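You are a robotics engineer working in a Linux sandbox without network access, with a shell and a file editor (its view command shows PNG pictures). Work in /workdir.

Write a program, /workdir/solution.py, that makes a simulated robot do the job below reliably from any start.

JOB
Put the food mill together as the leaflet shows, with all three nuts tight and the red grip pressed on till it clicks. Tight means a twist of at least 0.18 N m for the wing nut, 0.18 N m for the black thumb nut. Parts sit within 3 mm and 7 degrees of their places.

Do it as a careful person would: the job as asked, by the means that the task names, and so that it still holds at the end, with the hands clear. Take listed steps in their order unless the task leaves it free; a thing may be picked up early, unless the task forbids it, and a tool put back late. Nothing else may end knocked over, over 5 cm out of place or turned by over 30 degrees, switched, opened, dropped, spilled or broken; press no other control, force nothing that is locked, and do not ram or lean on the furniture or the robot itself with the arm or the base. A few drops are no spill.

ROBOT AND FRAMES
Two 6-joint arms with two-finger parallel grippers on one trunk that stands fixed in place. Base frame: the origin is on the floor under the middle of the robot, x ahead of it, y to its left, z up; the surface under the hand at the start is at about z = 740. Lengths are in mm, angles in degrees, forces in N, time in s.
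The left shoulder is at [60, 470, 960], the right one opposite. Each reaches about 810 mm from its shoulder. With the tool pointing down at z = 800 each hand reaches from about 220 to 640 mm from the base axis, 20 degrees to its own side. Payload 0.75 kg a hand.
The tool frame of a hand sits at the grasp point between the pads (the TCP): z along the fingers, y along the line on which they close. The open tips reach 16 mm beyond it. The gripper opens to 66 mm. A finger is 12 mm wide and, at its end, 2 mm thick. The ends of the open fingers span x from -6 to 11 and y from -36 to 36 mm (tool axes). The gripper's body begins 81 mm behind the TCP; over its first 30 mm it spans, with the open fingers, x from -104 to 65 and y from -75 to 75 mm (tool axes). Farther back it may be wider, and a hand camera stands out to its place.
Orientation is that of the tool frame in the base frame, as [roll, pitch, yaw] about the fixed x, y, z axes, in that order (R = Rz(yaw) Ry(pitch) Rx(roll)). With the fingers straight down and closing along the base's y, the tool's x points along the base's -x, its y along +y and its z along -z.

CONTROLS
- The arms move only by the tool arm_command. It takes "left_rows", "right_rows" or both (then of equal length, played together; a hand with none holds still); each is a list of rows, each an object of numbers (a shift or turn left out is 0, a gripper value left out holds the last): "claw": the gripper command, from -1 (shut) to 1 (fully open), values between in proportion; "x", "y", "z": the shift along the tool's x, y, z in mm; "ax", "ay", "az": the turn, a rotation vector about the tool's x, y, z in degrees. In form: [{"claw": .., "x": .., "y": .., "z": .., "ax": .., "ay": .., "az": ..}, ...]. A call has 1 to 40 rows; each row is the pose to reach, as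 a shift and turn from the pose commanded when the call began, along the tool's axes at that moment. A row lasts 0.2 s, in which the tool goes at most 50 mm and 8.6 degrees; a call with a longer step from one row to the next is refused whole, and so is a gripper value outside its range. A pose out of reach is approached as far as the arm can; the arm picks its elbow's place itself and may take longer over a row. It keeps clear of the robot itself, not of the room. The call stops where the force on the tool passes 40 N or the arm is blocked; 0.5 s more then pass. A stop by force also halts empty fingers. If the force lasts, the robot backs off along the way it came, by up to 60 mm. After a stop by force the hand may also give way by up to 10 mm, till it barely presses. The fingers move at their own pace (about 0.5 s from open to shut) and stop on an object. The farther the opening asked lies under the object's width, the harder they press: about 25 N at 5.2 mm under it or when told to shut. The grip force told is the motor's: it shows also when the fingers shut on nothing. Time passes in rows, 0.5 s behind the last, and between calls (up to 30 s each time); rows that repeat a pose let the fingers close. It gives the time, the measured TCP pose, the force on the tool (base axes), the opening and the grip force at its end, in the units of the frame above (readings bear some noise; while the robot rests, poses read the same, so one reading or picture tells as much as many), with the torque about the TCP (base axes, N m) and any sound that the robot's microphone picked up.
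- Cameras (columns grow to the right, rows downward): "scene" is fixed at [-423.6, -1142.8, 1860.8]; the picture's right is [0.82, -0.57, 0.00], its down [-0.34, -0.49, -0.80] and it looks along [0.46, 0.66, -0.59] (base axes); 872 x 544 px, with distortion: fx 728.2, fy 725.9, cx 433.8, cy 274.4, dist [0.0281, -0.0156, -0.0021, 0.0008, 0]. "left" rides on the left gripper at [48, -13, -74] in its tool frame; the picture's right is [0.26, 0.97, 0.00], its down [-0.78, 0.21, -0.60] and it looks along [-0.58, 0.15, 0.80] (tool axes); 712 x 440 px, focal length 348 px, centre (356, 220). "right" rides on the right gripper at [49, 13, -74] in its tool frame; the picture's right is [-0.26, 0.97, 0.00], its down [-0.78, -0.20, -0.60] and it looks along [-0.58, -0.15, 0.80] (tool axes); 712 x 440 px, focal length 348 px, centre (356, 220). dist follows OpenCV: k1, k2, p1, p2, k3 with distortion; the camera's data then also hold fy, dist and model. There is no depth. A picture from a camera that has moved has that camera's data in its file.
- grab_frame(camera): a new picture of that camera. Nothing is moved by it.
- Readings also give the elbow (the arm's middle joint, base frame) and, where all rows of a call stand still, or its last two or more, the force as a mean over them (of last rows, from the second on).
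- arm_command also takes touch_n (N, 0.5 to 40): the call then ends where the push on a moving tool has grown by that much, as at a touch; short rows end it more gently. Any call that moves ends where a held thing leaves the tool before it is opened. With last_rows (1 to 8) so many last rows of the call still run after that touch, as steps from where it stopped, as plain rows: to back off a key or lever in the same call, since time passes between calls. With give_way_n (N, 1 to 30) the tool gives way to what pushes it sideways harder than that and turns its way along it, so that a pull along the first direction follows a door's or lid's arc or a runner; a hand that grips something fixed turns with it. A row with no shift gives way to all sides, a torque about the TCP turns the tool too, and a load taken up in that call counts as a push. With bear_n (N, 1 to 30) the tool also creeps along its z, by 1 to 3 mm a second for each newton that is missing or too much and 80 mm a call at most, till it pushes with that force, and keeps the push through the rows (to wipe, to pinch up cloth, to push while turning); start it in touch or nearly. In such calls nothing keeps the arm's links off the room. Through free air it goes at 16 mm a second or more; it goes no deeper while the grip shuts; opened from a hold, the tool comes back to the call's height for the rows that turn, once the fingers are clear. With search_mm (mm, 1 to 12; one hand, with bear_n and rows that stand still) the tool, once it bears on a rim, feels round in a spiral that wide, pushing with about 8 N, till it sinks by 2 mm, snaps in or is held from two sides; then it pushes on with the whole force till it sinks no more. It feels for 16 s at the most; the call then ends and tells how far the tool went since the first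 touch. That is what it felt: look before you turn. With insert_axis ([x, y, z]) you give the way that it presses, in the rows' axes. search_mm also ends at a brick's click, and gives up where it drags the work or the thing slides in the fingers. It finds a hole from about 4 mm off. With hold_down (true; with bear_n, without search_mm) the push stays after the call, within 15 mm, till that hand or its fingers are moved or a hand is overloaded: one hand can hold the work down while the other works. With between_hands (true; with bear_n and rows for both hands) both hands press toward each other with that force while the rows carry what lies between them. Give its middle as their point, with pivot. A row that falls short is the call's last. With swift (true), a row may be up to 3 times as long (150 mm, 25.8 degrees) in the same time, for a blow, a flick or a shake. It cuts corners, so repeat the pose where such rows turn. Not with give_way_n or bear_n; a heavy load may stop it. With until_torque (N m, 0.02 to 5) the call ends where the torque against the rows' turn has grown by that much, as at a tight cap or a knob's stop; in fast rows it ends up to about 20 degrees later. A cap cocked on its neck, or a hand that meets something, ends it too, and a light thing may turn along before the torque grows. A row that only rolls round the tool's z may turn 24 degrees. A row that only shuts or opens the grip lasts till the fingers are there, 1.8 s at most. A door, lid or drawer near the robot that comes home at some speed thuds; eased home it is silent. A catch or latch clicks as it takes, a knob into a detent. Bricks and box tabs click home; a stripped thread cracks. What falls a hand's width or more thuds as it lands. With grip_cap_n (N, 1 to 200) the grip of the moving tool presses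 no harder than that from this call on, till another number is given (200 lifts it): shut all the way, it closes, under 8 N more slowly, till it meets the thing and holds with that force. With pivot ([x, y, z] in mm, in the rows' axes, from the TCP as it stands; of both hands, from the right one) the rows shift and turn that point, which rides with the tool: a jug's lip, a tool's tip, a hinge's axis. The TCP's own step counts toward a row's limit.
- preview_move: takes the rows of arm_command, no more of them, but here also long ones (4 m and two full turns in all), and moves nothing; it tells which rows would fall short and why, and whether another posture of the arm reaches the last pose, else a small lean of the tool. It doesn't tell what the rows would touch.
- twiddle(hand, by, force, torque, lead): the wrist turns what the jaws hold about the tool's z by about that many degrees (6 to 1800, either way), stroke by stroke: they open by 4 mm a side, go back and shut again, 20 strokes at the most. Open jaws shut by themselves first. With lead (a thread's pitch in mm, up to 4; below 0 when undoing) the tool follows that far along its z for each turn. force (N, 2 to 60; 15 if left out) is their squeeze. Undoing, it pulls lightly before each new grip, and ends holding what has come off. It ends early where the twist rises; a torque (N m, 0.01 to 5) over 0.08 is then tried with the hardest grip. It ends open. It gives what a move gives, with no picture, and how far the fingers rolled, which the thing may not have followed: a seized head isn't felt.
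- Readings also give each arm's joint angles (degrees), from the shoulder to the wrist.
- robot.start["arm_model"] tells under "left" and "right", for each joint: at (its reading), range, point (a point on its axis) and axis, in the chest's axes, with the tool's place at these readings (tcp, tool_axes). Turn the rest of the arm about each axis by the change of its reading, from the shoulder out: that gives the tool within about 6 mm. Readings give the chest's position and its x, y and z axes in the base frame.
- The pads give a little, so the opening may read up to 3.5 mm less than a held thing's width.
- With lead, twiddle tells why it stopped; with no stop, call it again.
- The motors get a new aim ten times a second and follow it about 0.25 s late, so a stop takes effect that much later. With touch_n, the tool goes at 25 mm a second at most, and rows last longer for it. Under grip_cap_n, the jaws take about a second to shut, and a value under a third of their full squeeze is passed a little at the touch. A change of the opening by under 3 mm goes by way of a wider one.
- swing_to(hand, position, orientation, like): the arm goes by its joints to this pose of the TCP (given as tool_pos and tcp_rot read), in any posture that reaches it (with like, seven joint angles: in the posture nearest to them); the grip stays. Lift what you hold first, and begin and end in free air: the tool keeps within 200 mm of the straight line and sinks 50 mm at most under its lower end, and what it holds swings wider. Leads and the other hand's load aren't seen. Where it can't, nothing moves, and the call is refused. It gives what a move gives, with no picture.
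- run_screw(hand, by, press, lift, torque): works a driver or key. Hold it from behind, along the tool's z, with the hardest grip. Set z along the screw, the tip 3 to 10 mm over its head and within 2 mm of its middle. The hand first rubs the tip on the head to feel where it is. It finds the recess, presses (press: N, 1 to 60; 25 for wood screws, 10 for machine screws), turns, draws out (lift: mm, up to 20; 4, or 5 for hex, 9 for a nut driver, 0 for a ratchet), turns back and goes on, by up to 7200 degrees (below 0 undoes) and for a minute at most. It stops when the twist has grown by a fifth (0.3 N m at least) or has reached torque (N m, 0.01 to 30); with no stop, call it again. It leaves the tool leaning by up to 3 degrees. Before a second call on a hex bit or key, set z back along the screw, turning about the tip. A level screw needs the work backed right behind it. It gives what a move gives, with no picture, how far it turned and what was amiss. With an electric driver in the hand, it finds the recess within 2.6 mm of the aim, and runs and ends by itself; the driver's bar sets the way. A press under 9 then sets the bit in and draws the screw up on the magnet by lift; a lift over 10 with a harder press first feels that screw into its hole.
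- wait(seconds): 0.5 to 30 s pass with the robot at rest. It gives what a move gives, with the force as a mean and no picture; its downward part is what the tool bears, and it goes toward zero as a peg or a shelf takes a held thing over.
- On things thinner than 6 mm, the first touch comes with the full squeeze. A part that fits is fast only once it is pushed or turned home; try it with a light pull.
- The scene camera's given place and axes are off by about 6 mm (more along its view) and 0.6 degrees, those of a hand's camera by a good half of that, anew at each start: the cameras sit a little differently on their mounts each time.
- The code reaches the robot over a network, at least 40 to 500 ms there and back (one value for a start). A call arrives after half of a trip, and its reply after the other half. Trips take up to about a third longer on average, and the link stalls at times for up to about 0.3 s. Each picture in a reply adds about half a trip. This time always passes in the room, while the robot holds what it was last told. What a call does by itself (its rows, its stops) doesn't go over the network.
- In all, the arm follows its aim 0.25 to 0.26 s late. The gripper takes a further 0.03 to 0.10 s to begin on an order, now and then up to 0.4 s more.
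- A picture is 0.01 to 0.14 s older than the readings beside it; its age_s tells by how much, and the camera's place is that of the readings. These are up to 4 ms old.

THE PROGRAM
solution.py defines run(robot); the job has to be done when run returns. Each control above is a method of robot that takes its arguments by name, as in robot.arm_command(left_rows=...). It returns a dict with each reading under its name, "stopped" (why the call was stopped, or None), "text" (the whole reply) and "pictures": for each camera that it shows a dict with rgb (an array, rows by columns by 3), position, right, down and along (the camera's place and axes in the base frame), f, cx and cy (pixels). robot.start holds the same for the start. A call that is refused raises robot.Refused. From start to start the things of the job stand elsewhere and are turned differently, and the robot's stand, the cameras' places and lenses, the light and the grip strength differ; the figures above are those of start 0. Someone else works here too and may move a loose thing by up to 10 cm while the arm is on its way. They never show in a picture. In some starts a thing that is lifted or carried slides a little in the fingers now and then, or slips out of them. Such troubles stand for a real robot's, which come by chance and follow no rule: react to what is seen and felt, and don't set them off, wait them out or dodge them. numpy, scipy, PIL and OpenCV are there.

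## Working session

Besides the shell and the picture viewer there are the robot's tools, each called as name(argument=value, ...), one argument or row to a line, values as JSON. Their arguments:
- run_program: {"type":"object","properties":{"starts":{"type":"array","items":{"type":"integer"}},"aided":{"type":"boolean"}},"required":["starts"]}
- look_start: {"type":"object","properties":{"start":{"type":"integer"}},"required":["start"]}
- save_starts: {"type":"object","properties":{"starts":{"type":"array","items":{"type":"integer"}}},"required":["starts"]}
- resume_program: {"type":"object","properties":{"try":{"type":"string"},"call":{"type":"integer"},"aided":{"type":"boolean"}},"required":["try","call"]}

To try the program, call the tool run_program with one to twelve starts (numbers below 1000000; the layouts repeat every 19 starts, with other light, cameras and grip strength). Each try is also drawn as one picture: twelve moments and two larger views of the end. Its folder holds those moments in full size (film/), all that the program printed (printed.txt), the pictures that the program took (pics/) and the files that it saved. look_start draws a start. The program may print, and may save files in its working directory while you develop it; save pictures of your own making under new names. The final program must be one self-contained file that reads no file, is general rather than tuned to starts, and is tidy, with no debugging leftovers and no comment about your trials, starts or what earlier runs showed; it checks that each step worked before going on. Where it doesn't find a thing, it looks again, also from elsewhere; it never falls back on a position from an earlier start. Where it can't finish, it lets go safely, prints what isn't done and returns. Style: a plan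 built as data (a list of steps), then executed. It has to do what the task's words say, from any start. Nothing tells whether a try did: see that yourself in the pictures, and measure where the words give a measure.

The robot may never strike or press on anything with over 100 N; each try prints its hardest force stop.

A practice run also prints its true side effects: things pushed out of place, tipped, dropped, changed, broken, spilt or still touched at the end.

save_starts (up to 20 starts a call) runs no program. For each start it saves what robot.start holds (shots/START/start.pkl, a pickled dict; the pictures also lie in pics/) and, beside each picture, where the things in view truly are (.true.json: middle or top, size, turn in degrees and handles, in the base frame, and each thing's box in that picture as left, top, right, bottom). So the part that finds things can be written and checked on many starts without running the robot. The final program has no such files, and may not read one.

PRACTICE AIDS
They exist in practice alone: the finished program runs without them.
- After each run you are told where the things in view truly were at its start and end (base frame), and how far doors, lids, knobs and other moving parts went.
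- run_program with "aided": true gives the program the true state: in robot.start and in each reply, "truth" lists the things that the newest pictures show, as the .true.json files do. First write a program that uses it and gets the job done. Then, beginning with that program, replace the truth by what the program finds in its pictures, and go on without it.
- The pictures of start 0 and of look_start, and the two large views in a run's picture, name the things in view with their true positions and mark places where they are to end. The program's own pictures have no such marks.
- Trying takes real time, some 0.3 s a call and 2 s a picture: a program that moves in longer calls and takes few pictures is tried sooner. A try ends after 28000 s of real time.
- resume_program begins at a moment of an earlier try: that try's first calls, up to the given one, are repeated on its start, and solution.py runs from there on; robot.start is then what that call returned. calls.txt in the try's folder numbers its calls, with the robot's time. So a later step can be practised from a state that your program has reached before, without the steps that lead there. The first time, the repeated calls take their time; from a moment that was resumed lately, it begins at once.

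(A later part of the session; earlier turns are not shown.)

```bash
cd /workdir && cat src/c_vision.py src/d_arm.py
```

```text
# ---------------------------------------------------------------- pictures

Outline = namedtuple("Outline", "points pixels normals lengths")
Fit = namedtuple("Fit", "pose share length")
SLOPE_UNIT = 4096


def sampled(image, pixels):
    pixels = pixels.astype(np.float32)
    return cv2.remap(image, pixels[..., 0], pixels[..., 1], cv2.INTER_LINEAR, borderMode=cv2.BORDER_REPLICATE)


def grown(mask, pixels):
    kernel = cv2.getStructuringElement(cv2.MORPH_ELLIPSE, (2 * abs(pixels) + 1,) * 2)
    return (cv2.dilate if pixels > 0 else cv2.erode)(mask.astype(np.uint8), kernel) > 0


class View:
    """A picture of a hand camera, with the arm's readings at that moment."""

    def __init__(self, picture, arm):
        self.rgb, self.arm, self.joints, self.opening = picture["rgb"], arm, arm.joints(), arm.opening
        self.focal, self.centre = picture["f"], np.array([picture["cx"], picture["cy"]]) - 0.5
        if "dist" in picture:
            old, new = (np.array([[self.focal, 0, self.centre[0]], [0, fy, self.centre[1]], Z])
                        for fy in (picture.get("fy", self.focal), self.focal))
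            self.rgb = cv2.undistort(self.rgb, old, np.array(picture["dist"], float), None, new)
        colours = self.colours(0.6)
        self.slopes = [np.int16(cv2.Sobel(colours, -1, *order, scale=SLOPE_UNIT / 8)) for order in ((1, 0), (0, 1))]
        self.slack = np.zeros(6)
        self.edge_maps = {}
        self.place()

    def colours(self, blur=1.0):
        """Brightness, warmth (red over blue) and the lack of green, all as logarithms."""
        light = cv2.log(cv2.GaussianBlur(self.rgb.astype(np.float32), (0, 0), blur) + 25)
        return cv2.transform(light, np.array([[1 / 3, 1 / 3, 1 / 3], [1, 0, -1], [0.5, -1, 0.5]]))

    @cached_property
    def red(self):
        _, warmth, magenta = cv2.split(self.colours())
        return warmth / 2 + magenta > 0.6

    @cached_property
    def grounds(self):
        """Where the picture shows bare wood, and where a blue board (the floor is blue too, but dark)."""
        brightness, warmth, _ = cv2.split(self.colours())
        wood = (warmth > 0.33) & ~self.red
        level = np.median(brightness[wood]) if wood.any() else 5.3
        return grown(wood, -1), grown((warmth < -0.22) & (brightness - warmth / 2 > level - 0.3), -2)

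    @cached_property
    def borders(self):
        wood, board = self.grounds
        return cv2.GaussianBlur(np.uint8(255) * (grown(wood, 4) & grown(board, 5)), (0, 0), 2)

    def place(self):
        """Takes over the arm's newest calibration."""
        self.tool = nudged(self.arm.tool_at(self.joints), self.slack)
        self.camera = self.tool @ self.arm.mount()
        self.eye = self.camera[:3, 3]
        self.masked = grown(self.silhouette(fingers(self.tool, self.opening)), 3)

    def project(self, points):
        local = (points - self.eye) @ self.camera[:3, :3]
        return local[..., :2] / np.maximum(local[..., 2:], 2) * self.focal + self.centre

    def scale(self, point):
        """Pixels to a millimetre at that point."""
        return self.focal / max((point - self.eye) @ self.camera[:3, 2], 50)

    def silhouette(self, things):
        mask = np.zeros(self.rgb.shape[:2], np.uint8)
        for shape, pose in things:
            for solid in shape.solids:
                pixels = self.project(apply(pose, solid.corners)).clip(-8000, 8000)
                cv2.fillConvexPoly(mask, cv2.convexHull(np.rint(pixels * 4).astype(np.int32)), 1, shift=2)
        return mask > 0

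    def shows(self, points, past_fingers=True):
        pixels = np.rint(self.project(points)).astype(int)
        shown = ((pixels > 2) & (pixels < np.array(self.rgb.shape[1::-1]) - 3)).all(-1)
        shown &= (points - self.eye) @ self.camera[:3, 2] > 15
        if past_fingers:
            shown[shown] = ~self.masked[pixels[shown][:, 1], pixels[shown][:, 0]]
        return shown

    def outline(self, shape, pose, others=(), past_fingers=True):
        """The edges of a shape that this picture should show."""
        index = shape.visible(apply(inverse(pose), self.eye))
        index = index[self.shows(apply(pose, shape.points[index]), past_fingers)]
        points = apply(pose, shape.points[index])
        free = ~hidden(points, self.eye, others)
        index, points = index[free], points[free]
        pixels = self.project(points)
        along = self.project(points + shape.steps[index] @ pose[:3, :3].T) - pixels
        return Outline(points, pixels, unit(along)[:, ::-1] * (1, -1), np.linalg.norm(along, axis=1))

    def seek_border(self, outline, reach):
        """For each outline point: how far along its normal a board borders on wood, and how clearly."""
        steps = np.arange(-2.5 * reach, 2.5 * reach, 1.5)
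        clear = sampled(self.borders, outline.pixels[:, None] + steps[:, None] * outline.normals[:, None]) / 255
        best = (clear * np.exp(-steps ** 2 / (2 * reach ** 2))).argmax(1)
        return steps[best], clear[np.arange(len(best)), best]

    def seek_edge(self, outline, reach):
        """For each outline point: how far along its normal the best edge lies, and how clear that is."""
        steps = np.linspace(-1, 1, 2 * int(np.ceil(5 * min(reach, 8) + 2)) + 1) * (2.5 * reach + 1)
        normals = np.float32(outline.normals[:, None] / SLOPE_UNIT)
        pixels = outline.pixels[:, None] + steps[:, None] * outline.normals[:, None]
        dx, dy = (sampled(slope, pixels) for slope in self.slopes)
        across = np.linalg.norm(dx * normals[..., :1] + dy * normals[..., 1:], axis=-1)
        lengthwise = np.linalg.norm(dx * normals[..., 1:] - dy * normals[..., :1], axis=-1)
        strength = np.maximum(across - lengthwise, 0)[:, 1:-1] ** 2
        across = cv2.GaussianBlur(across, (5, 1), 0.9)
        before, here, after = across[:, :-2], across[:, 1:-1], across[:, 2:]
        clear = ((here >= before) & (here > after)) * strength / (strength + (0.025 + 0.004 * reach) ** 2)
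        best = (clear * np.exp(-steps[1:-1] ** 2 / (2 * reach ** 2))).argmax(1)
        at = np.arange(len(best)), best
        fine = (before[at] - after[at]) / np.minimum(before[at] - 2 * here[at] + after[at], -1e-9) / 2
        return steps[best + 1] + fine.clip(-1, 1) * (steps[1] - steps[0]), clear[at]

    def measure(self, outline, origin, reach, by_colour=False):
        """Normal equations for a small move of the outline about origin, with its length and matched length."""
        if len(outline.points) < 3:
            return np.zeros((6, 6)), np.zeros(6), np.zeros(2)
        miss, clear = (self.seek_border if by_colour else self.seek_edge)(outline, reach)
        weight = clear * np.minimum(outline.lengths, 6) / (3 * reach ** 2) / (1 + (miss / (0.6 * reach)) ** 2) ** 2
        local = (outline.points - self.eye) @ self.camera[:3, :3]
        slope = np.c_[outline.normals, -(outline.normals * local[:, :2]).sum(1) / local[:, 2]]
        slope = slope * self.focal / local[:, 2:] @ self.camera[:3, :3].T
        slope = np.hstack([slope, np.cross(outline.points - origin, slope)])
        matched = outline.lengths @ (clear * np.exp(-(miss / np.maximum(1.2, 0.4 * self.focal / local[:, 2])) ** 4))
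        return slope.T @ (slope * weight[:, None]), slope.T @ (weight * miss), np.array([outline.lengths.sum(), matched])

    def edge_map(self, blur):
        """Edge strength by direction, spread by some pixels: for trying many poses quickly."""
        if blur not in self.edge_maps:
            dx, dy = (np.float32(slope) / SLOPE_UNIT for slope in self.slopes)
            xx, xy, yy = (cv2.transform(product, np.ones((1, 3))) for product in (dx * dx, dx * dy, dy * dy))
            maps = []
            for angle in np.arange(8) * np.pi / 4:
                leaning = float(np.cos(angle)) * (xx - yy) + float(2 * np.sin(angle)) * xy
                across, lengthwise = (cv2.sqrt(abs(xx + yy + way * leaning) / 2) for way in (1, -1))
                strength = np.maximum(across - 1.3 * lengthwise, 0) ** 2
                strength = cv2.dilate(np.uint8(255 * strength / (strength + 0.04 ** 2)) * ~self.masked, np.ones((blur, blur)))
                maps.append(cv2.GaussianBlur(strength, (0, 0), blur / 2.5))
            self.edge_maps = {blur: np.array(maps)}
        return self.edge_maps[blur]

    def support(self, outline, shifts, edges):
        """For each shift of the outline: how long it shows, and how much of that lies on the edges of an edge map."""
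        every = slice(None, None, len(outline.points) // 70 + 1)
        bins = np.rint(np.arctan2(outline.normals[every, 1], outline.normals[every, 0]) / (np.pi / 8)).astype(int) % 8
        x, y, depth = (np.float32(self.camera[:3, :3].T @ (outline.points[every] - self.eye).T)[:, None]
                       + np.float32(self.camera[:3, :3].T @ shifts.T)[..., None])
        height, width = self.masked.shape
        scale = np.float32(self.focal) / np.maximum(depth, 2)
        column, row = ((value * scale + np.float32(middle + 0.5)).clip(0, size - 1).astype(np.int32)
                       for value, middle, size in zip((x, y), self.centre, (width, height)))
        found = edges.take(np.int32(bins) * height * width + row * width + column)
        lengths = np.float32(outline.lengths[every] * every.step)
        return np.c_[np.float32(found > 0) @ lengths, np.float32(found) @ lengths / 255]


def hidden(points, eye, others):
    covered = np.zeros(len(points), bool)
    for shape, pose in others:
        back = inverse(pose)
        covered |= shape.hides(apply(back, points), apply(back, eye), 0.5)
    return covered


def in_the_way(view, point, radius, others):
    """Those of the others that may hide a ball of that radius."""
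    ray = view.eye - point

    def distance(middle):
        return np.linalg.norm(point + np.clip((middle - point) @ ray / (ray @ ray), 0, 1) * ray - middle)

    return [(shape, pose) for shape, pose in others if distance(apply(pose, shape.middle)) < radius + shape.radius]


def share(tally):
    """The part of an outline that was found; little is made of a short one."""
    return tally[..., 1] / (tally[..., 0] + 30)


def align(views, shape, pose, doubt, within, others=(), axes=np.eye(3)):
    """Fits one shape to the pictures, from a pose that is off by about `within` mm.

    doubt, given along `axes`, tells how freely it may shift and turn about its middle.
    """
    middle = frame(shape.middle)
    start = pose = pose @ middle
    covers = [in_the_way(view, start[:3, 3], shape.radius + 3 * within, others) for view in views]
    prior = np.kron(np.eye(2), axes) @ np.diag(doubt ** -2.0) @ np.kron(np.eye(2), axes.T)
    for mm in [*np.geomspace(within, 0.35, 3 + int(2 * np.log(within / 0.35))), 0.35]:
        normal, pull, tally = prior, -prior @ difference(pose, start), np.zeros(2)
        for view, cover in zip(views, covers):
            outline = view.outline(shape, pose @ inverse(middle), cover)
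            matrix, vector, counts = view.measure(outline, pose[:3, 3], max(1.2, mm * view.scale(pose[:3, 3])))
            normal, pull, tally = normal + matrix, pull + vector, tally + counts
        pose = nudged(pose, np.linalg.solve(normal, pull))
    return Fit(pose @ inverse(middle), share(tally), tally[0])


def grid(half, step, heights=(0,)):
    line = np.arange(-(half // step), half // step + 1) * step
    return np.array([(x, y, z) for x in line for y in line for z in heights], float)


def scan(views, shape, poses, shifts, step, keep, others=()):
    """The most promising of these poses, each at its best shift. The shifts lie `step` mm apart."""
    scores = np.zeros((len(poses), len(shifts), 2))
    middle = apply(poses[0], shape.middle) + shifts.mean(0)
    for view in views:
        blur = int(np.clip(step * view.scale(middle), 3, 13)) | 1
        cover = [(other, pose) for other, pose in others if hidden(middle + grid(30, 10), view.eye, [(other, pose)]).any()]
        shown = np.pad(~(view.masked | view.silhouette(cover))[1:-1, 1:-1], 1)
        edges = np.maximum(view.edge_map(blur), 1) * shown
        for score, pose in zip(scores, poses):
            score += view.support(view.outline(shape, pose, past_fingers=False), shifts, edges)
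    scores = scores[..., 1] / (scores[..., 0] + 30 + 0.2 * scores[..., 0].max())
    return [frame(shifts[scores[k].argmax()]) @ poses[k] for k in np.argsort(-scores.max(1))[:keep]]


def best_fit(fits):
    return max(fits, key=lambda fit: fit.share)


# ---------------------------------------------------------------- one arm

FULL_OPENING = 66.0
ARM_DOUBT = np.r_[np.radians([2, 1.5, 1.5, 4, 4, 2]), np.radians([0, 0.08, 0.15, 0.2, 0.2, 0]) + 1e-6,
                  spread(12, 0.12), spread(4, 0.35)]


class Link:
    """The robot, its newest readings and the sounds that it has heard."""

    def __init__(self, robot):
        self.robot, self.reading, self.sounds = robot, robot.start, []

    def call(self, control, **arguments):
        try:
            reply = getattr(self.robot, control)(**arguments)
        except self.robot.Refused as refusal:
            raise Trouble(f"{control} was refused: {refusal}") from None
        if "left_tool_pos" in reply:
            self.reading = reply
        self.sounds += [line for line in reply.get("text", "").splitlines() if line.startswith("heard")]
        return reply


def slackness(side, joints):
    """How far each joint's aim lies from the joint at rest, and how much farther it must lead to move it."""
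    load = weight_torques(*forward(side, joints))
    return (np.radians(load * [0, -0.135, -0.115, -0.4, -0.4, 0]),
            np.radians([0.135, 0.2 + 0.075 * abs(load[1]), 0.33, 0.18, 0.22, 0.125]))


def between(start, end, mm, degrees):
    """Poses from after start up to end, no farther apart than that."""
    step = difference(end, start)
    count = int(max(np.linalg.norm(step[:3]) / mm, np.degrees(np.linalg.norm(step[3:])) / degrees)) + 1
    return [nudged(start, step * k / count) for k in range(1, count + 1)]


def allowed(joints):
    return ((joints > JOINT_RANGE[0]) & (joints < JOINT_RANGE[1])).all(-1)


class Arm:
    """An arm as it truly stands: its readings, put right by the errors that calibration has found.

    errors: the joints' offsets and their sag, the stand's shift and turn, the camera's shift and turn.
    aim: the joint angles last commanded; only a guess while the arm is `adrift` after a stop.
    load, hold: the part in the fingers, and where they hold it.
    taken, grip: its pose in the tool frame as it was taken, and as it was last seen.
    """

    def __init__(self, link, name):
        self.link, self.name, self.side = link, name, SIDES[name]
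        self.errors = np.zeros(len(ARM_DOUBT))
        self.aim, self.adrift = self.joints(), True
        self.load = self.hold = self.taken = self.grip = None
        camera = link.reading["pictures"][name]
        axes = Rotation.from_matrix(np.array([camera["right"], camera["down"], camera["along"]]).T).as_matrix()
        self.given_mount = inverse(self.read_pose()) @ frame(camera["position"], axes)

    def read(self, what):
        return np.array(self.link.reading[f"{self.name}_{what}"], float)

    @property
    def opening(self):
        return float(self.read("opening"))

    def read_pose(self):
        return frame(self.read("tool_pos"), Rotation.from_euler("xyz", self.read("tcp_rot"), degrees=True).as_matrix())

    def joints(self):
        return backward(self.side, self.read_pose())

    def stand(self):
        return frame(shoulder(self.side) + self.errors[12:15], rotation(self.errors[15:18])) @ frame(-shoulder(self.side))

    def bent(self, joints):
        return self.errors[:6] + self.errors[6:12] * weight_torques(*forward(self.side, joints))

    def tool_at(self, joints):
        return self.stand() @ forward(self.side, joints + self.bent(joints))[0]

    def tool(self):
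        return self.tool_at(self.joints())

    def tool_slopes(self, joints):
        tool, points, directions = forward(self.side, joints + self.bent(joints))
        slopes = jacobian(tool[:3, 3], points, directions)
        return np.hstack([slopes, slopes * weight_torques(tool, points, directions),
                          lever(tool[:3, 3] - shoulder(self.side)), np.zeros((6, 6))])

    def mount(self):
        return nudged(self.given_mount, self.errors[18:])

    def bulk(self, tool, opening=None):
        """The hand and its load, with the tool at that pose."""
        load = [(self.load.shape, tool @ self.grip)] if self.load else []
        return hand(tool, self.opening if opening is None else opening) + load

    def joints_for(self, tool):
        """The readings at which the tool truly has this pose."""
        true = backward(self.side, inverse(self.stand()) @ tool)
        return true - self.bent(true - self.errors[:6])

    def strain(self, tools):
        """How awkward each of these poses is for the arm; infinite if it has too little room to move there."""
        true = backward(self.side, inverse(self.stand()) @ tools)
        joints = true - self.errors[:6]
        used = ((joints - EASY_RANGE[:, None]) / (JOINT_RANGE - EASY_RANGE)[:, None]).max(0).clip(0)
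        feasible = (used < 0.86).all(-1) & (true[..., 2] > JOINT_RANGE[0, 2])
        return np.where(feasible, 3 * (used ** 2).sum(-1) + 0.05 * joints[..., 5] ** 2, np.inf)

    def drawn_in(self, tool):
        """The pose, moved level towards the shoulder as far as is needed to reach it with ease."""
        for _ in range(40):
            if self.joints_for(tool)[2] > JOINT_RANGE[0, 2] + 0.06:
                break
            tool = frame(5 * unit((shoulder(self.side) - apply(tool, -HAND * Z)) * (1, 1, 0))) @ tool
        return tool

    def rows(self, aims, opening):
        back, rows = inverse(forward(self.side, self.aim)[0]), []
        for aim in aims:
            step = back @ forward(self.side, aim)[0]
            rows.append(dict(zip(("x", "y", "z", "ax", "ay", "az"), np.r_[step[:3, 3], np.degrees(rotation_vector(step))].tolist())))
            if opening is not None:
                rows[-1]["claw"] = float(np.clip(2 * opening / FULL_OPENING - 1, -1, 1))
        return rows

    def command(self, rows, aim, **options):
        """Sends rows that end at these joint angles. False if they ended at the torque asked for."""
        reply = self.link.call("arm_command", **{f"{self.name}_rows": rows}, **options)
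        stop = reply["stopped"] or ("out of reach" if "approached as far" in reply["text"] else None)
        self.aim, self.adrift = (self.joints(), True) if stop else (aim, self.adrift)
        if stop and "left the tool" in stop:
            raise Slipped(f"something slipped out of the {self.name} hand")
        if stop and "torque grew" not in stop:
            raise Trouble(f"the {self.name} arm stopped: {stop}")
        return not stop

    def play(self, aims, opening=None):
        """Sends the joints' aims, one a row."""
        for first in range(0, len(aims), 20):
            batch = aims[first:first + 20]
            self.command(self.rows(batch, opening), batch[-1])

    def paced(self, aims, pace):
        """The way through these aims, cut into rows of at most `pace` mm."""
        aims, lengths = np.array([self.aim] + aims), [0.0]
        for start, end in zip(aims, aims[1:]):
            tool, points, directions = forward(self.side, (start + end) / 2)
            speed = jacobian(tool[:3, 3], points, directions) @ (end - start)
            lengths.append(max(np.linalg.norm(speed[:3]) / pace, np.degrees(np.linalg.norm(speed[3:])) / min(6.5, pace), 1e-3))
        ends = np.cumsum(lengths)
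        marks = np.linspace(0, ends[-1], int(ends[-1]) + 2)[1:]
        return list(np.transpose([np.interp(marks, ends, angles) for angles in aims.T]))

    def follow(self, path, pace, opening=None):
        """Takes the joints along a path of readings, leading each by the lag that its friction causes."""
        if not allowed(np.array(path[-1])):
            raise Trouble(f"a pose is out of the {self.name} arm's reach")
        start, aims, gone = self.joints(), [], np.zeros(6)
        sag, friction = slackness(self.side, start)
        way = np.clip((self.aim - start - sag) / friction, -1, 1)
        for before, joints in zip([start] + path, path):
            step = joints - before
            gone = np.where(gone * step >= 0, gone + step, step)
            way = np.where(abs(gone) > 0.0008, np.sign(gone), way)
            sag, friction = slackness(self.side, joints)
            aims += [before + sag + way * friction] * (not aims) + [joints + sag + way * friction]
        self.play(self.paced(aims, pace), opening)

    def line(self, start, end):
        return [self.joints_for(pose) for pose in between(start, end, 12, 4)]

    def glide(self, tool, pace=10.0, opening=None):
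        self.follow(self.line(self.tool(), tool), pace, opening)

    def settle(self, point, target, within=0.8, height=1.5, tries=6):
        """Brings a point of the tool to target. The wrist, which moves only in jerks, is left as it stands."""
        for _ in range(tries):
            joints, place = self.joints(), apply(self.tool(), point)
            miss, (sag, friction) = target - place, slackness(self.side, joints)
            if np.hypot(*miss[:2]) < within and abs(miss[2]) < height:
                return
            slopes = jacobian(place, *forward(self.side, joints)[1:])[:3]
            used = [0, 1, 2] if abs(miss[2]) > 0.8 * height else [0, 2]
            step = np.zeros(6)
            step[used] = np.linalg.solve(slopes[:len(used), used], miss[:len(used)]).clip(-0.02, 0.02)
            way = np.sign(step) * (abs(step) * np.linalg.norm(slopes, axis=0) > 0.5 * within)
            lead = np.clip(way * (self.aim - joints - sag), 0.5 * friction, friction + 0.004)
            self.play([np.where(way, joints + sag + way * (lead + 0.7 * abs(step)), self.aim)])

    def roll(self, degrees, feed=0.0, pace=22.0, **options):
        """Turns the tool about its own axis (clockwise if positive) while it advances by feed."""
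        shares = np.linspace(0, 1, int(abs(degrees) / pace) + 2)[1:]
        aim = backward(self.side, forward(self.side, self.aim)[0] @ shift(z=feed) @ turn(Z, degrees))
        return self.command([{"az": float(degrees * part), "z": float(feed * part)} for part in shares], aim, **options)

    def relax(self):
        """Takes all push off the joints."""
        self.play(self.paced([self.joints() + slackness(self.side, self.joints())[0]], 10))

    def anchor(self):
        """Makes the commanded pose a known one. The hand has to be in free air."""
        aim = self.joints()
        self.link.call("swing_to", hand=self.name, position=self.read("tool_pos").tolist(),
                       orientation=self.read("tcp_rot").tolist(), like=self.read("joint angles").tolist())
        self.aim, self.adrift = aim, False

    def set_fingers(self, opening):
        self.play([self.aim] * 4, opening)

    def look(self):
        return View(self.link.call("grab_frame", camera=self.name)["pictures"][self.name], self)
```

```bash
cd /workdir && cat src/e_survey.py src/f_parts.py
```

```text
# ---------------------------------------------------------------- calibration

@dataclass(eq=False)
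class Thing:
    name: str
    kind: str
    pose: np.ndarray = None       # in the base frame; None while it is not found or is in a hand
    last_seen: np.ndarray = None
    fitted: bool = False          # whether it has its place in the mill

    @property
    def shape(self):
        return SHAPES[self.kind]

    @property
    def middle(self):
        return apply(self.pose, self.shape.middle)


VIEW_DOUBT = spread(0.3, 0.07)
STANDING_DOUBT = spread((100, 100, 0.1), (0.03, 0.03, 30))


def stood(pose):
    return frame((*pose[:2, 3], TABLE_Z)) @ turn(Z, heading(pose[:3, 0]))


def scenery(things, but=()):
    return [(thing.shape, thing.pose) for thing in things if thing.pose is not None and thing not in but]


def fit_mount(arm, views):
    """Shifts the camera on its mount till the fingers' contour lies round what is dark in all these views."""
    bright = np.percentile([view.rgb.max(2) for view in views], 80, axis=0).astype(np.uint8)
    dark = cv2.threshold(bright, 0, 1, cv2.THRESH_BINARY_INV | cv2.THRESH_OTSU)[1]
    for patch in cv2.findContours(dark, cv2.RETR_EXTERNAL, cv2.CHAIN_APPROX_SIMPLE)[0]:
        cv2.fillConvexPoly(dark, cv2.convexHull(patch), 1)
    outside = cv2.distanceTransform(1 - dark, cv2.DIST_L2, 5) - cv2.distanceTransform(dark, cv2.DIST_L2, 5)
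    view = views[0]
    contour = np.vstack([view.outline(*finger, past_fingers=False).points for finger in fingers(view.tool, view.opening)])

    def misses(step):
        return np.r_[sampled(outside, view.project(contour - view.tool[:3, :3] @ step)[None])[0], step / 5]

    arm.errors[18:21] += least_squares(misses, np.zeros(3), lambda step: np.transpose(
        [misses(step + axis / 2) - misses(step - axis / 2) for axis in np.eye(3)]), loss="soft_l1").x
    for view in views:
        view.place()


def calibrate(arms, views, things, reaches, by_colour=False):
    """Fits the arms' errors and the poses of things that stand on the table to all views at once.

    Returns how well each thing was matched.
    """
    doubts = [ARM_DOUBT] * len(arms) + [STANDING_DOUBT] * len(things) + [VIEW_DOUBT] * len(views)
    ends = np.cumsum([len(doubt) for doubt in doubts])
    slots = {owner: slice(end - len(doubt), end) for owner, doubt, end in zip([*arms, *things, *views], doubts, ends)}
    weights = np.concatenate(doubts) ** -2.0
    for reach in reaches:
        offsets = ([arm.errors for arm in arms] + [difference(thing.pose, stood(thing.pose)) for thing in things]
                   + [view.slack for view in views])
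        normal, pull = np.diag(weights), -weights * np.concatenate(offsets)
        tallies = {thing: np.zeros(2) for thing in things}
        for view in views:
            hand, tool = fingers(view.tool, view.opening), view.tool[:3, 3]
            targets = [(None, *finger, [other]) for finger, other in zip(hand, hand[::-1])]
            targets += [(thing, thing.shape, thing.pose, scenery(things, but=[thing])) for thing in things]
            for thing, shape, pose, cover in targets:
                outline, middle = view.outline(shape, pose, cover, past_fingers=thing is not None), apply(pose, shape.middle)
                rows = np.zeros((6, len(weights)))
                rows[:, slots[view.arm]][:, -6:] = -lever(middle - view.eye) @ np.kron(np.eye(2), view.tool[:3, :3])
                if thing is None:
                    matrix, vector, _ = view.measure(outline, middle, min(reach, 3))
                else:
                    matrix, vector, counts = view.measure(outline, middle, reach, by_colour)
                    tallies[thing] += counts
                    rows[:, slots[thing]] = lever(middle - pose[:3, 3])
                    rows[:, slots[view]] = -lever(middle - tool)
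                    rows[:, slots[view.arm]] -= lever(middle - tool) @ view.arm.tool_slopes(view.joints)
                blur = np.linalg.inv(np.eye(6) + matrix * np.r_[[0.12] * 3, [0.15 / shape.radius] * 3] ** 2)
                normal += rows.T @ blur @ matrix @ rows
                pull += rows.T @ blur @ vector
        change = np.linalg.solve(normal, pull)
        for arm in arms:
            arm.errors = arm.errors + change[slots[arm]]
        for thing in things:
            thing.pose = nudged(thing.pose, change[slots[thing]])
        for view in views:
            view.slack = view.slack + change[slots[view]]
            view.place()
    return [share(tally) for tally in tallies.values()]


# ---------------------------------------------------------------- finding things

CELL = 4.0
CELLS = np.stack(np.meshgrid(np.arange(180, 900, CELL), np.arange(-660, 660, CELL), indexing="ij"), -1)


def over_cells(z):
    return np.dstack([CELLS, np.broadcast_to(z, CELLS.shape[:2])])


def at_cells(values, points):
    index = np.rint((points[..., :2] - CELLS[0, 0]) / CELL).astype(int).clip(0, np.array(values.shape) - 1)
    return values[index[..., 0], index[..., 1]]


def distance_from(marked):
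    return CELL * cv2.distanceTransform(np.uint8(~marked), cv2.DIST_L2, 5)


def footprint(things):
    """The CELLS under these shapes."""
    mask = np.zeros(CELLS.shape[:2], np.uint8)
    for shape, pose in things:
        corners = (apply(pose, shape.corners)[:, :2] - CELLS[0, 0]) / CELL
        cv2.fillConvexPoly(mask, cv2.convexHull(np.int32(np.rint(corners[:, ::-1]))), 1)
    return mask > 0


def guess_board(views, side):
    """The place on this side where a board covers most blue and least wood."""
    cells = over_cells(TABLE_Z + BOARD_TOP)
    votes = sum(sampled(np.float32(view.grounds[1] - 0.5 * view.grounds[0]), view.project(cells)) * view.shows(cells) for view in views)
    offsets, found = np.mgrid[-50:51, -50:51].transpose(1, 2, 0) * CELL, []
    for yaw in range(0, 180, 6):
        inside = (abs(offsets @ turn(Z, yaw)[:2, :2]) < (105, 155)).all(-1)
        scores = cv2.filter2D(votes, -1, np.float32(inside), borderType=cv2.BORDER_CONSTANT) * (CELLS[..., 1] * side > 0)
        found.append((scores.max(), yaw, *CELLS.reshape(-1, 2)[scores.argmax()]))
    _, yaw, x, y = max(found)
    return frame((x, y, TABLE_Z)) @ turn(Z, yaw)


RIM = Shape(lines=[closed(ring(radius, RIM_Z, 64)) for radius in (93.3, 98)], masses=[lathe((20, 50), (20, 60))], spacing=5)
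ON_TABLE = spread((20, 20, 0.7), (0.15, 0.15, 10))


def showing(views, point, count, others=()):
    """The views that show what lies round this point, the nearest first."""
    around = point + grid(15, 15)
    views = [view for view in views if (view.shows(around) & ~hidden(around, view.eye, others)).mean() > 0.7]
    return sorted(views, key=lambda view: np.linalg.norm(view.eye - point))[:count]


def find_hopper(views, near, half):
    """The rim gives its place, the red handle its rough heading, and the fittings round the rim the fine one."""
    pose, = scan(views, RIM, [frame((*near, TABLE_Z))], grid(half, 5), 5, 1)
    pose = align(views, RIM, pose, ON_TABLE, 4).pose
    handle = np.linspace((125, 0, 108), (165, 0, 108), 5)
    handles = np.array([apply(pose @ turn(Z, yaw), handle) for yaw in range(0, 360, 2)])
    red = sum((sampled(np.float32(view.red), view.project(handles)) * view.shows(handles)).sum(1) for view in views)
    return fit_hopper(views, pose @ turn(Z, 2 * np.convolve(np.tile(red, 3), np.ones(5), "same")[180:360].argmax()), 4)


def fit_hopper(views, pose, within, others=()):
    shape, doubt = SHAPES["hopper"], spread((3 * within, 3 * within, 0.7), (0.2, 0.2, 1.5))
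    first = align(views, shape, stood(pose), doubt, within, others)
    turned, = scan(views, FITTINGS, [first.pose @ turn(Z, yaw) for yaw in np.arange(-8, 8.1, 0.8)], np.zeros((1, 3)), 1.5, 1, others)
    second = align(views, shape, stood(turned), doubt, 1.2, others)
    return second if second.share > first.share + 0.004 else first


def find_leaflet(views, others):
    poses = [frame((700, 0, TABLE_Z)) @ turn(Z, yaw) for yaw in range(-15, 16, 3)]
    shifts = grid(300, 8)
    found = scan(views, SHAPES["leaflet"], poses, shifts[abs(shifts[:, 0]) < 150], 8, 3, others)
    return max((align(views, SHAPES["leaflet"], pose, ON_TABLE, 8, others) for pose in found), key=lambda fit: fit.share * fit.length)


def ground(points, boards):
    """The height of the table, or of a board, under each point."""
    on_board = sum((abs(apply(inverse(pose), points)[..., :2]) < (105, 155)).all(-1) for _, pose in boards)
    return TABLE_Z + BOARD_TOP * (on_board > 0)


def clutter(views, boards, others):
    """Over the CELLS: how well the views agree that something lies there, and whether any shows it."""
    cells = over_cells(ground(over_cells(TABLE_Z), boards) + 5)
    odds, total = np.zeros((2, *CELLS.shape[:2]))
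    for view in views:
        (brightness, warmth, _), on_board = cv2.split(view.colours()), view.silhouette(boards)
        odd = view.red.copy()
        for area, bare, way in zip((~on_board, on_board), view.grounds, (-1, 1)):
            if (area & bare).sum() > 300:
                odd |= area & ((way * (warmth - np.median(warmth[area & bare])) > 0.27)
                               | (brightness < np.median(brightness[area & bare]) - 0.8))
        edge = grown(on_board, 3) & ~grown(on_board, -5)
        seen = 1 - (grown(view.silhouette(others), 3) | edge & ~grown(grown(odd, -2), 2))
        weight = view.shows(cells) * 1e7 / np.linalg.norm(cells - view.eye, axis=-1) ** 3
        odds += weight * sampled(np.float32(grown(odd, 1) * seen), view.project(cells))
        total += weight * sampled(np.float32(seen), view.project(cells))
    return odds / (total + 0.05), total > 0.1


def table_top(bare, leaflet):
    """The CELLS of the table, but for those under and behind the leaflet."""
    rows, columns = (np.flatnonzero(bare.sum(axis) * CELL > 150) for axis in (1, 0))
    top = np.zeros(bare.shape, bool)
    top[rows[0] + 1:rows[-1], columns[0] + 2:columns[-1] - 1] = True
    local = apply(inverse(leaflet), over_cells(TABLE_Z))
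    return top & ((local[..., 0] < -4) | (abs(local[..., 1]) > 235))


# ---------------------------------------------------------------- the parts

Hold = namedtuple("Hold", "height width yaw step")
Kind = namedtuple("Kind", "period colour footprint rests holds")

# period: the turn about its axis after which a part looks the same (0: any).  footprint: in mm2.
# rests: the ways it can lie, as (tilt, spin about its axis).
# holds: where on its axis the fingers take it, how wide it is there, and from which sides (yaw, then every step).
KINDS = {
    "disc": Kind(0, "steel", 7800, [(0, 0)], [Hold(11, 13.8, 0, 15)]),
    "paddle": Kind(360, "steel", 6000, [(0, 0)] + [(115, spin) for spin in range(0, 360, 60)],
                   [Hold(62, 11.6, 0, 15), Hold(73, 11.6, 0, 15)]),
    "bar": Kind(180, "steel", 5400, [(0, 0)], [Hold(3.9, 22.2, 0, 180)]),
    "crank": Kind(360, "steel", 1600, [(0, 0), (90, 0), (90, 180), (172, 90)], [Hold(7, 19.8, 0, 180)]),
    "grip": Kind(0, "red", 550, [(0, 0), (80, 0), (180, 0)], [Hold(27, 27, 0, 15)]),
    "sleeve": Kind(0, "black", 480, [(0, 0), (90, 0)], [Hold(31, 21.6, 0, 15), Hold(21, 21.6, 0, 15)]),
    "thumb nut": Kind(0, "black", 600, [(0, 0), (92, 0), (180, 0)], [Hold(7.5, 25.5, 0, 15)]),
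    "wing nut": Kind(180, "steel", 220, [(0, 0), (121, 0), (90, 25), (90, -25), (45, 90), (180, 0)],
                     [Hold(4.5, 13.8, 0, 180), Hold(12, 31.4, 90, 180)]),
}
LYING = spread((20, 20, 2), (6, 6, 20))
FOUND = 0.42


def laid(shape, pose, place, boards):
    """The pose with the shape's middle over that place, let down on what lies under it."""
    pose = frame(np.r_[place[:2] - apply(pose, shape.middle)[:2], 0]) @ pose
    points = apply(pose, shape.cloud)
    return shift(z=(ground(points, boards) - points[:, 2]).max()) @ pose


def lies(kind, place, boards):
    """The poses in which a part may lie at that place: at rest, or leaning off the edge of a board."""
    shape, (period, _, _, rests, _) = SHAPES[kind], KINDS[kind]
    step = int(np.clip(250 / shape.radius, 3, 15))
    poses = [turn(Z, yaw) @ turn(X, slant) @ turn(Z, spin) for slant, spin in rests
             for yaw in range(0, 360 if slant % 180 else max(period, 1), max(step, 10) if slant else step)]
    for _, board in boards:
        local = apply(inverse(board), [*place[:2], TABLE_Z])[:2]
        beyond = abs(local) - (105, 155)
        for way in np.flatnonzero((abs(beyond) < 0.7 * shape.radius + 5) & (beyond.max() < shape.radius)):
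            edge = np.cross(Z, board[:3, way] * np.sign(local[way]))
            poses += [turn(edge, lean) @ turn(Z, yaw) for lean in (11, 22, 34, 46) if lean * shape.radius < 1700
                      for yaw in range(0, max(period, 1), max(step, 10))]
    return [laid(shape, pose, place, boards) for pose in poses]


def has_colour(views, kind, pose):
    red, dark = [], []
    for view in views:
        inside = view.silhouette([(SHAPES[kind], pose)]) & ~view.masked
        red.append(view.red[inside])
        dark.append(view.rgb[inside].max(1) < 0.45 * np.percentile(view.rgb[::8, ::8].max(2), 75))
    red, dark = (np.concatenate([[False], *values]).mean() for values in (red, dark))
    return {"red": red > 0.5, "black": dark > 0.5, "steel": red < 0.3 and dark < 0.6}[KINDS[kind].colour]


def likeliest(fits):
    """The best fit; where there is little between them, one that stands upright."""
    return max(fits, key=lambda fit: fit.share + 0.05 * (tilt(fit.pose) < 6))


def fit_part(views, kind, cells, boards, others):
    """The best fit of a part whose middle lies over one of these cells; None if it has the wrong colour."""
    shape, place = SHAPES[kind], np.r_[cells.mean(0), TABLE_Z + 10]
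    views = showing(views, place, 4, others)
    if len(views) < 2:
        return None
    step = CELL if shape.radius > 30 else CELL / 2
    places = np.unique(np.round((cells[:, None] + grid(CELL, step)[:, :2]).reshape(-1, 2) / step), axis=0) * step
    places = places[np.linalg.norm(places - place[:2], axis=1) < max(30, np.ptp(cells, axis=0).max() / 2 - 0.3 * shape.radius)]
    found = scan(views[:3], shape, lies(kind, place, boards), np.c_[places - place[:2], 0 * places[:, 0]], step, None, others)
    by_tilt = {round(tilt(pose)): pose for pose in found[::-1]}
    found = [pose for pose in found if by_tilt[round(tilt(pose))] is pose]
    found = found[:1] + [laid(shape, pose, apply(pose, shape.middle), boards) for pose in found[:3] + [by_tilt[0]]]
    fit = likeliest([align(views, shape, pose, LYING, step, others) for pose in found])
    return fit if has_colour(views, kind, fit.pose) else None


def patches(marked, smallest):
    count, labels = cv2.connectedComponents(np.uint8(marked))
    return [CELLS[labels == label] for label in range(1, count) if (labels == label).sum() * CELL ** 2 >= smallest]


def find_part(views, kind, marked, boards, others):
    """The best fit of a part among the marked CELLS, or None."""
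    area, best = KINDS[kind].footprint, None
    for cells in sorted(patches(marked, 0.3 * area), key=lambda cells: abs(np.log(len(cells) * CELL ** 2 / area))):
        fit = fit_part(views, kind, cells, boards, others)
        if fit and fit.share > (best.share if best else FOUND):
            best = fit
        if best and best.share > 0.6:
            break
    return best
```

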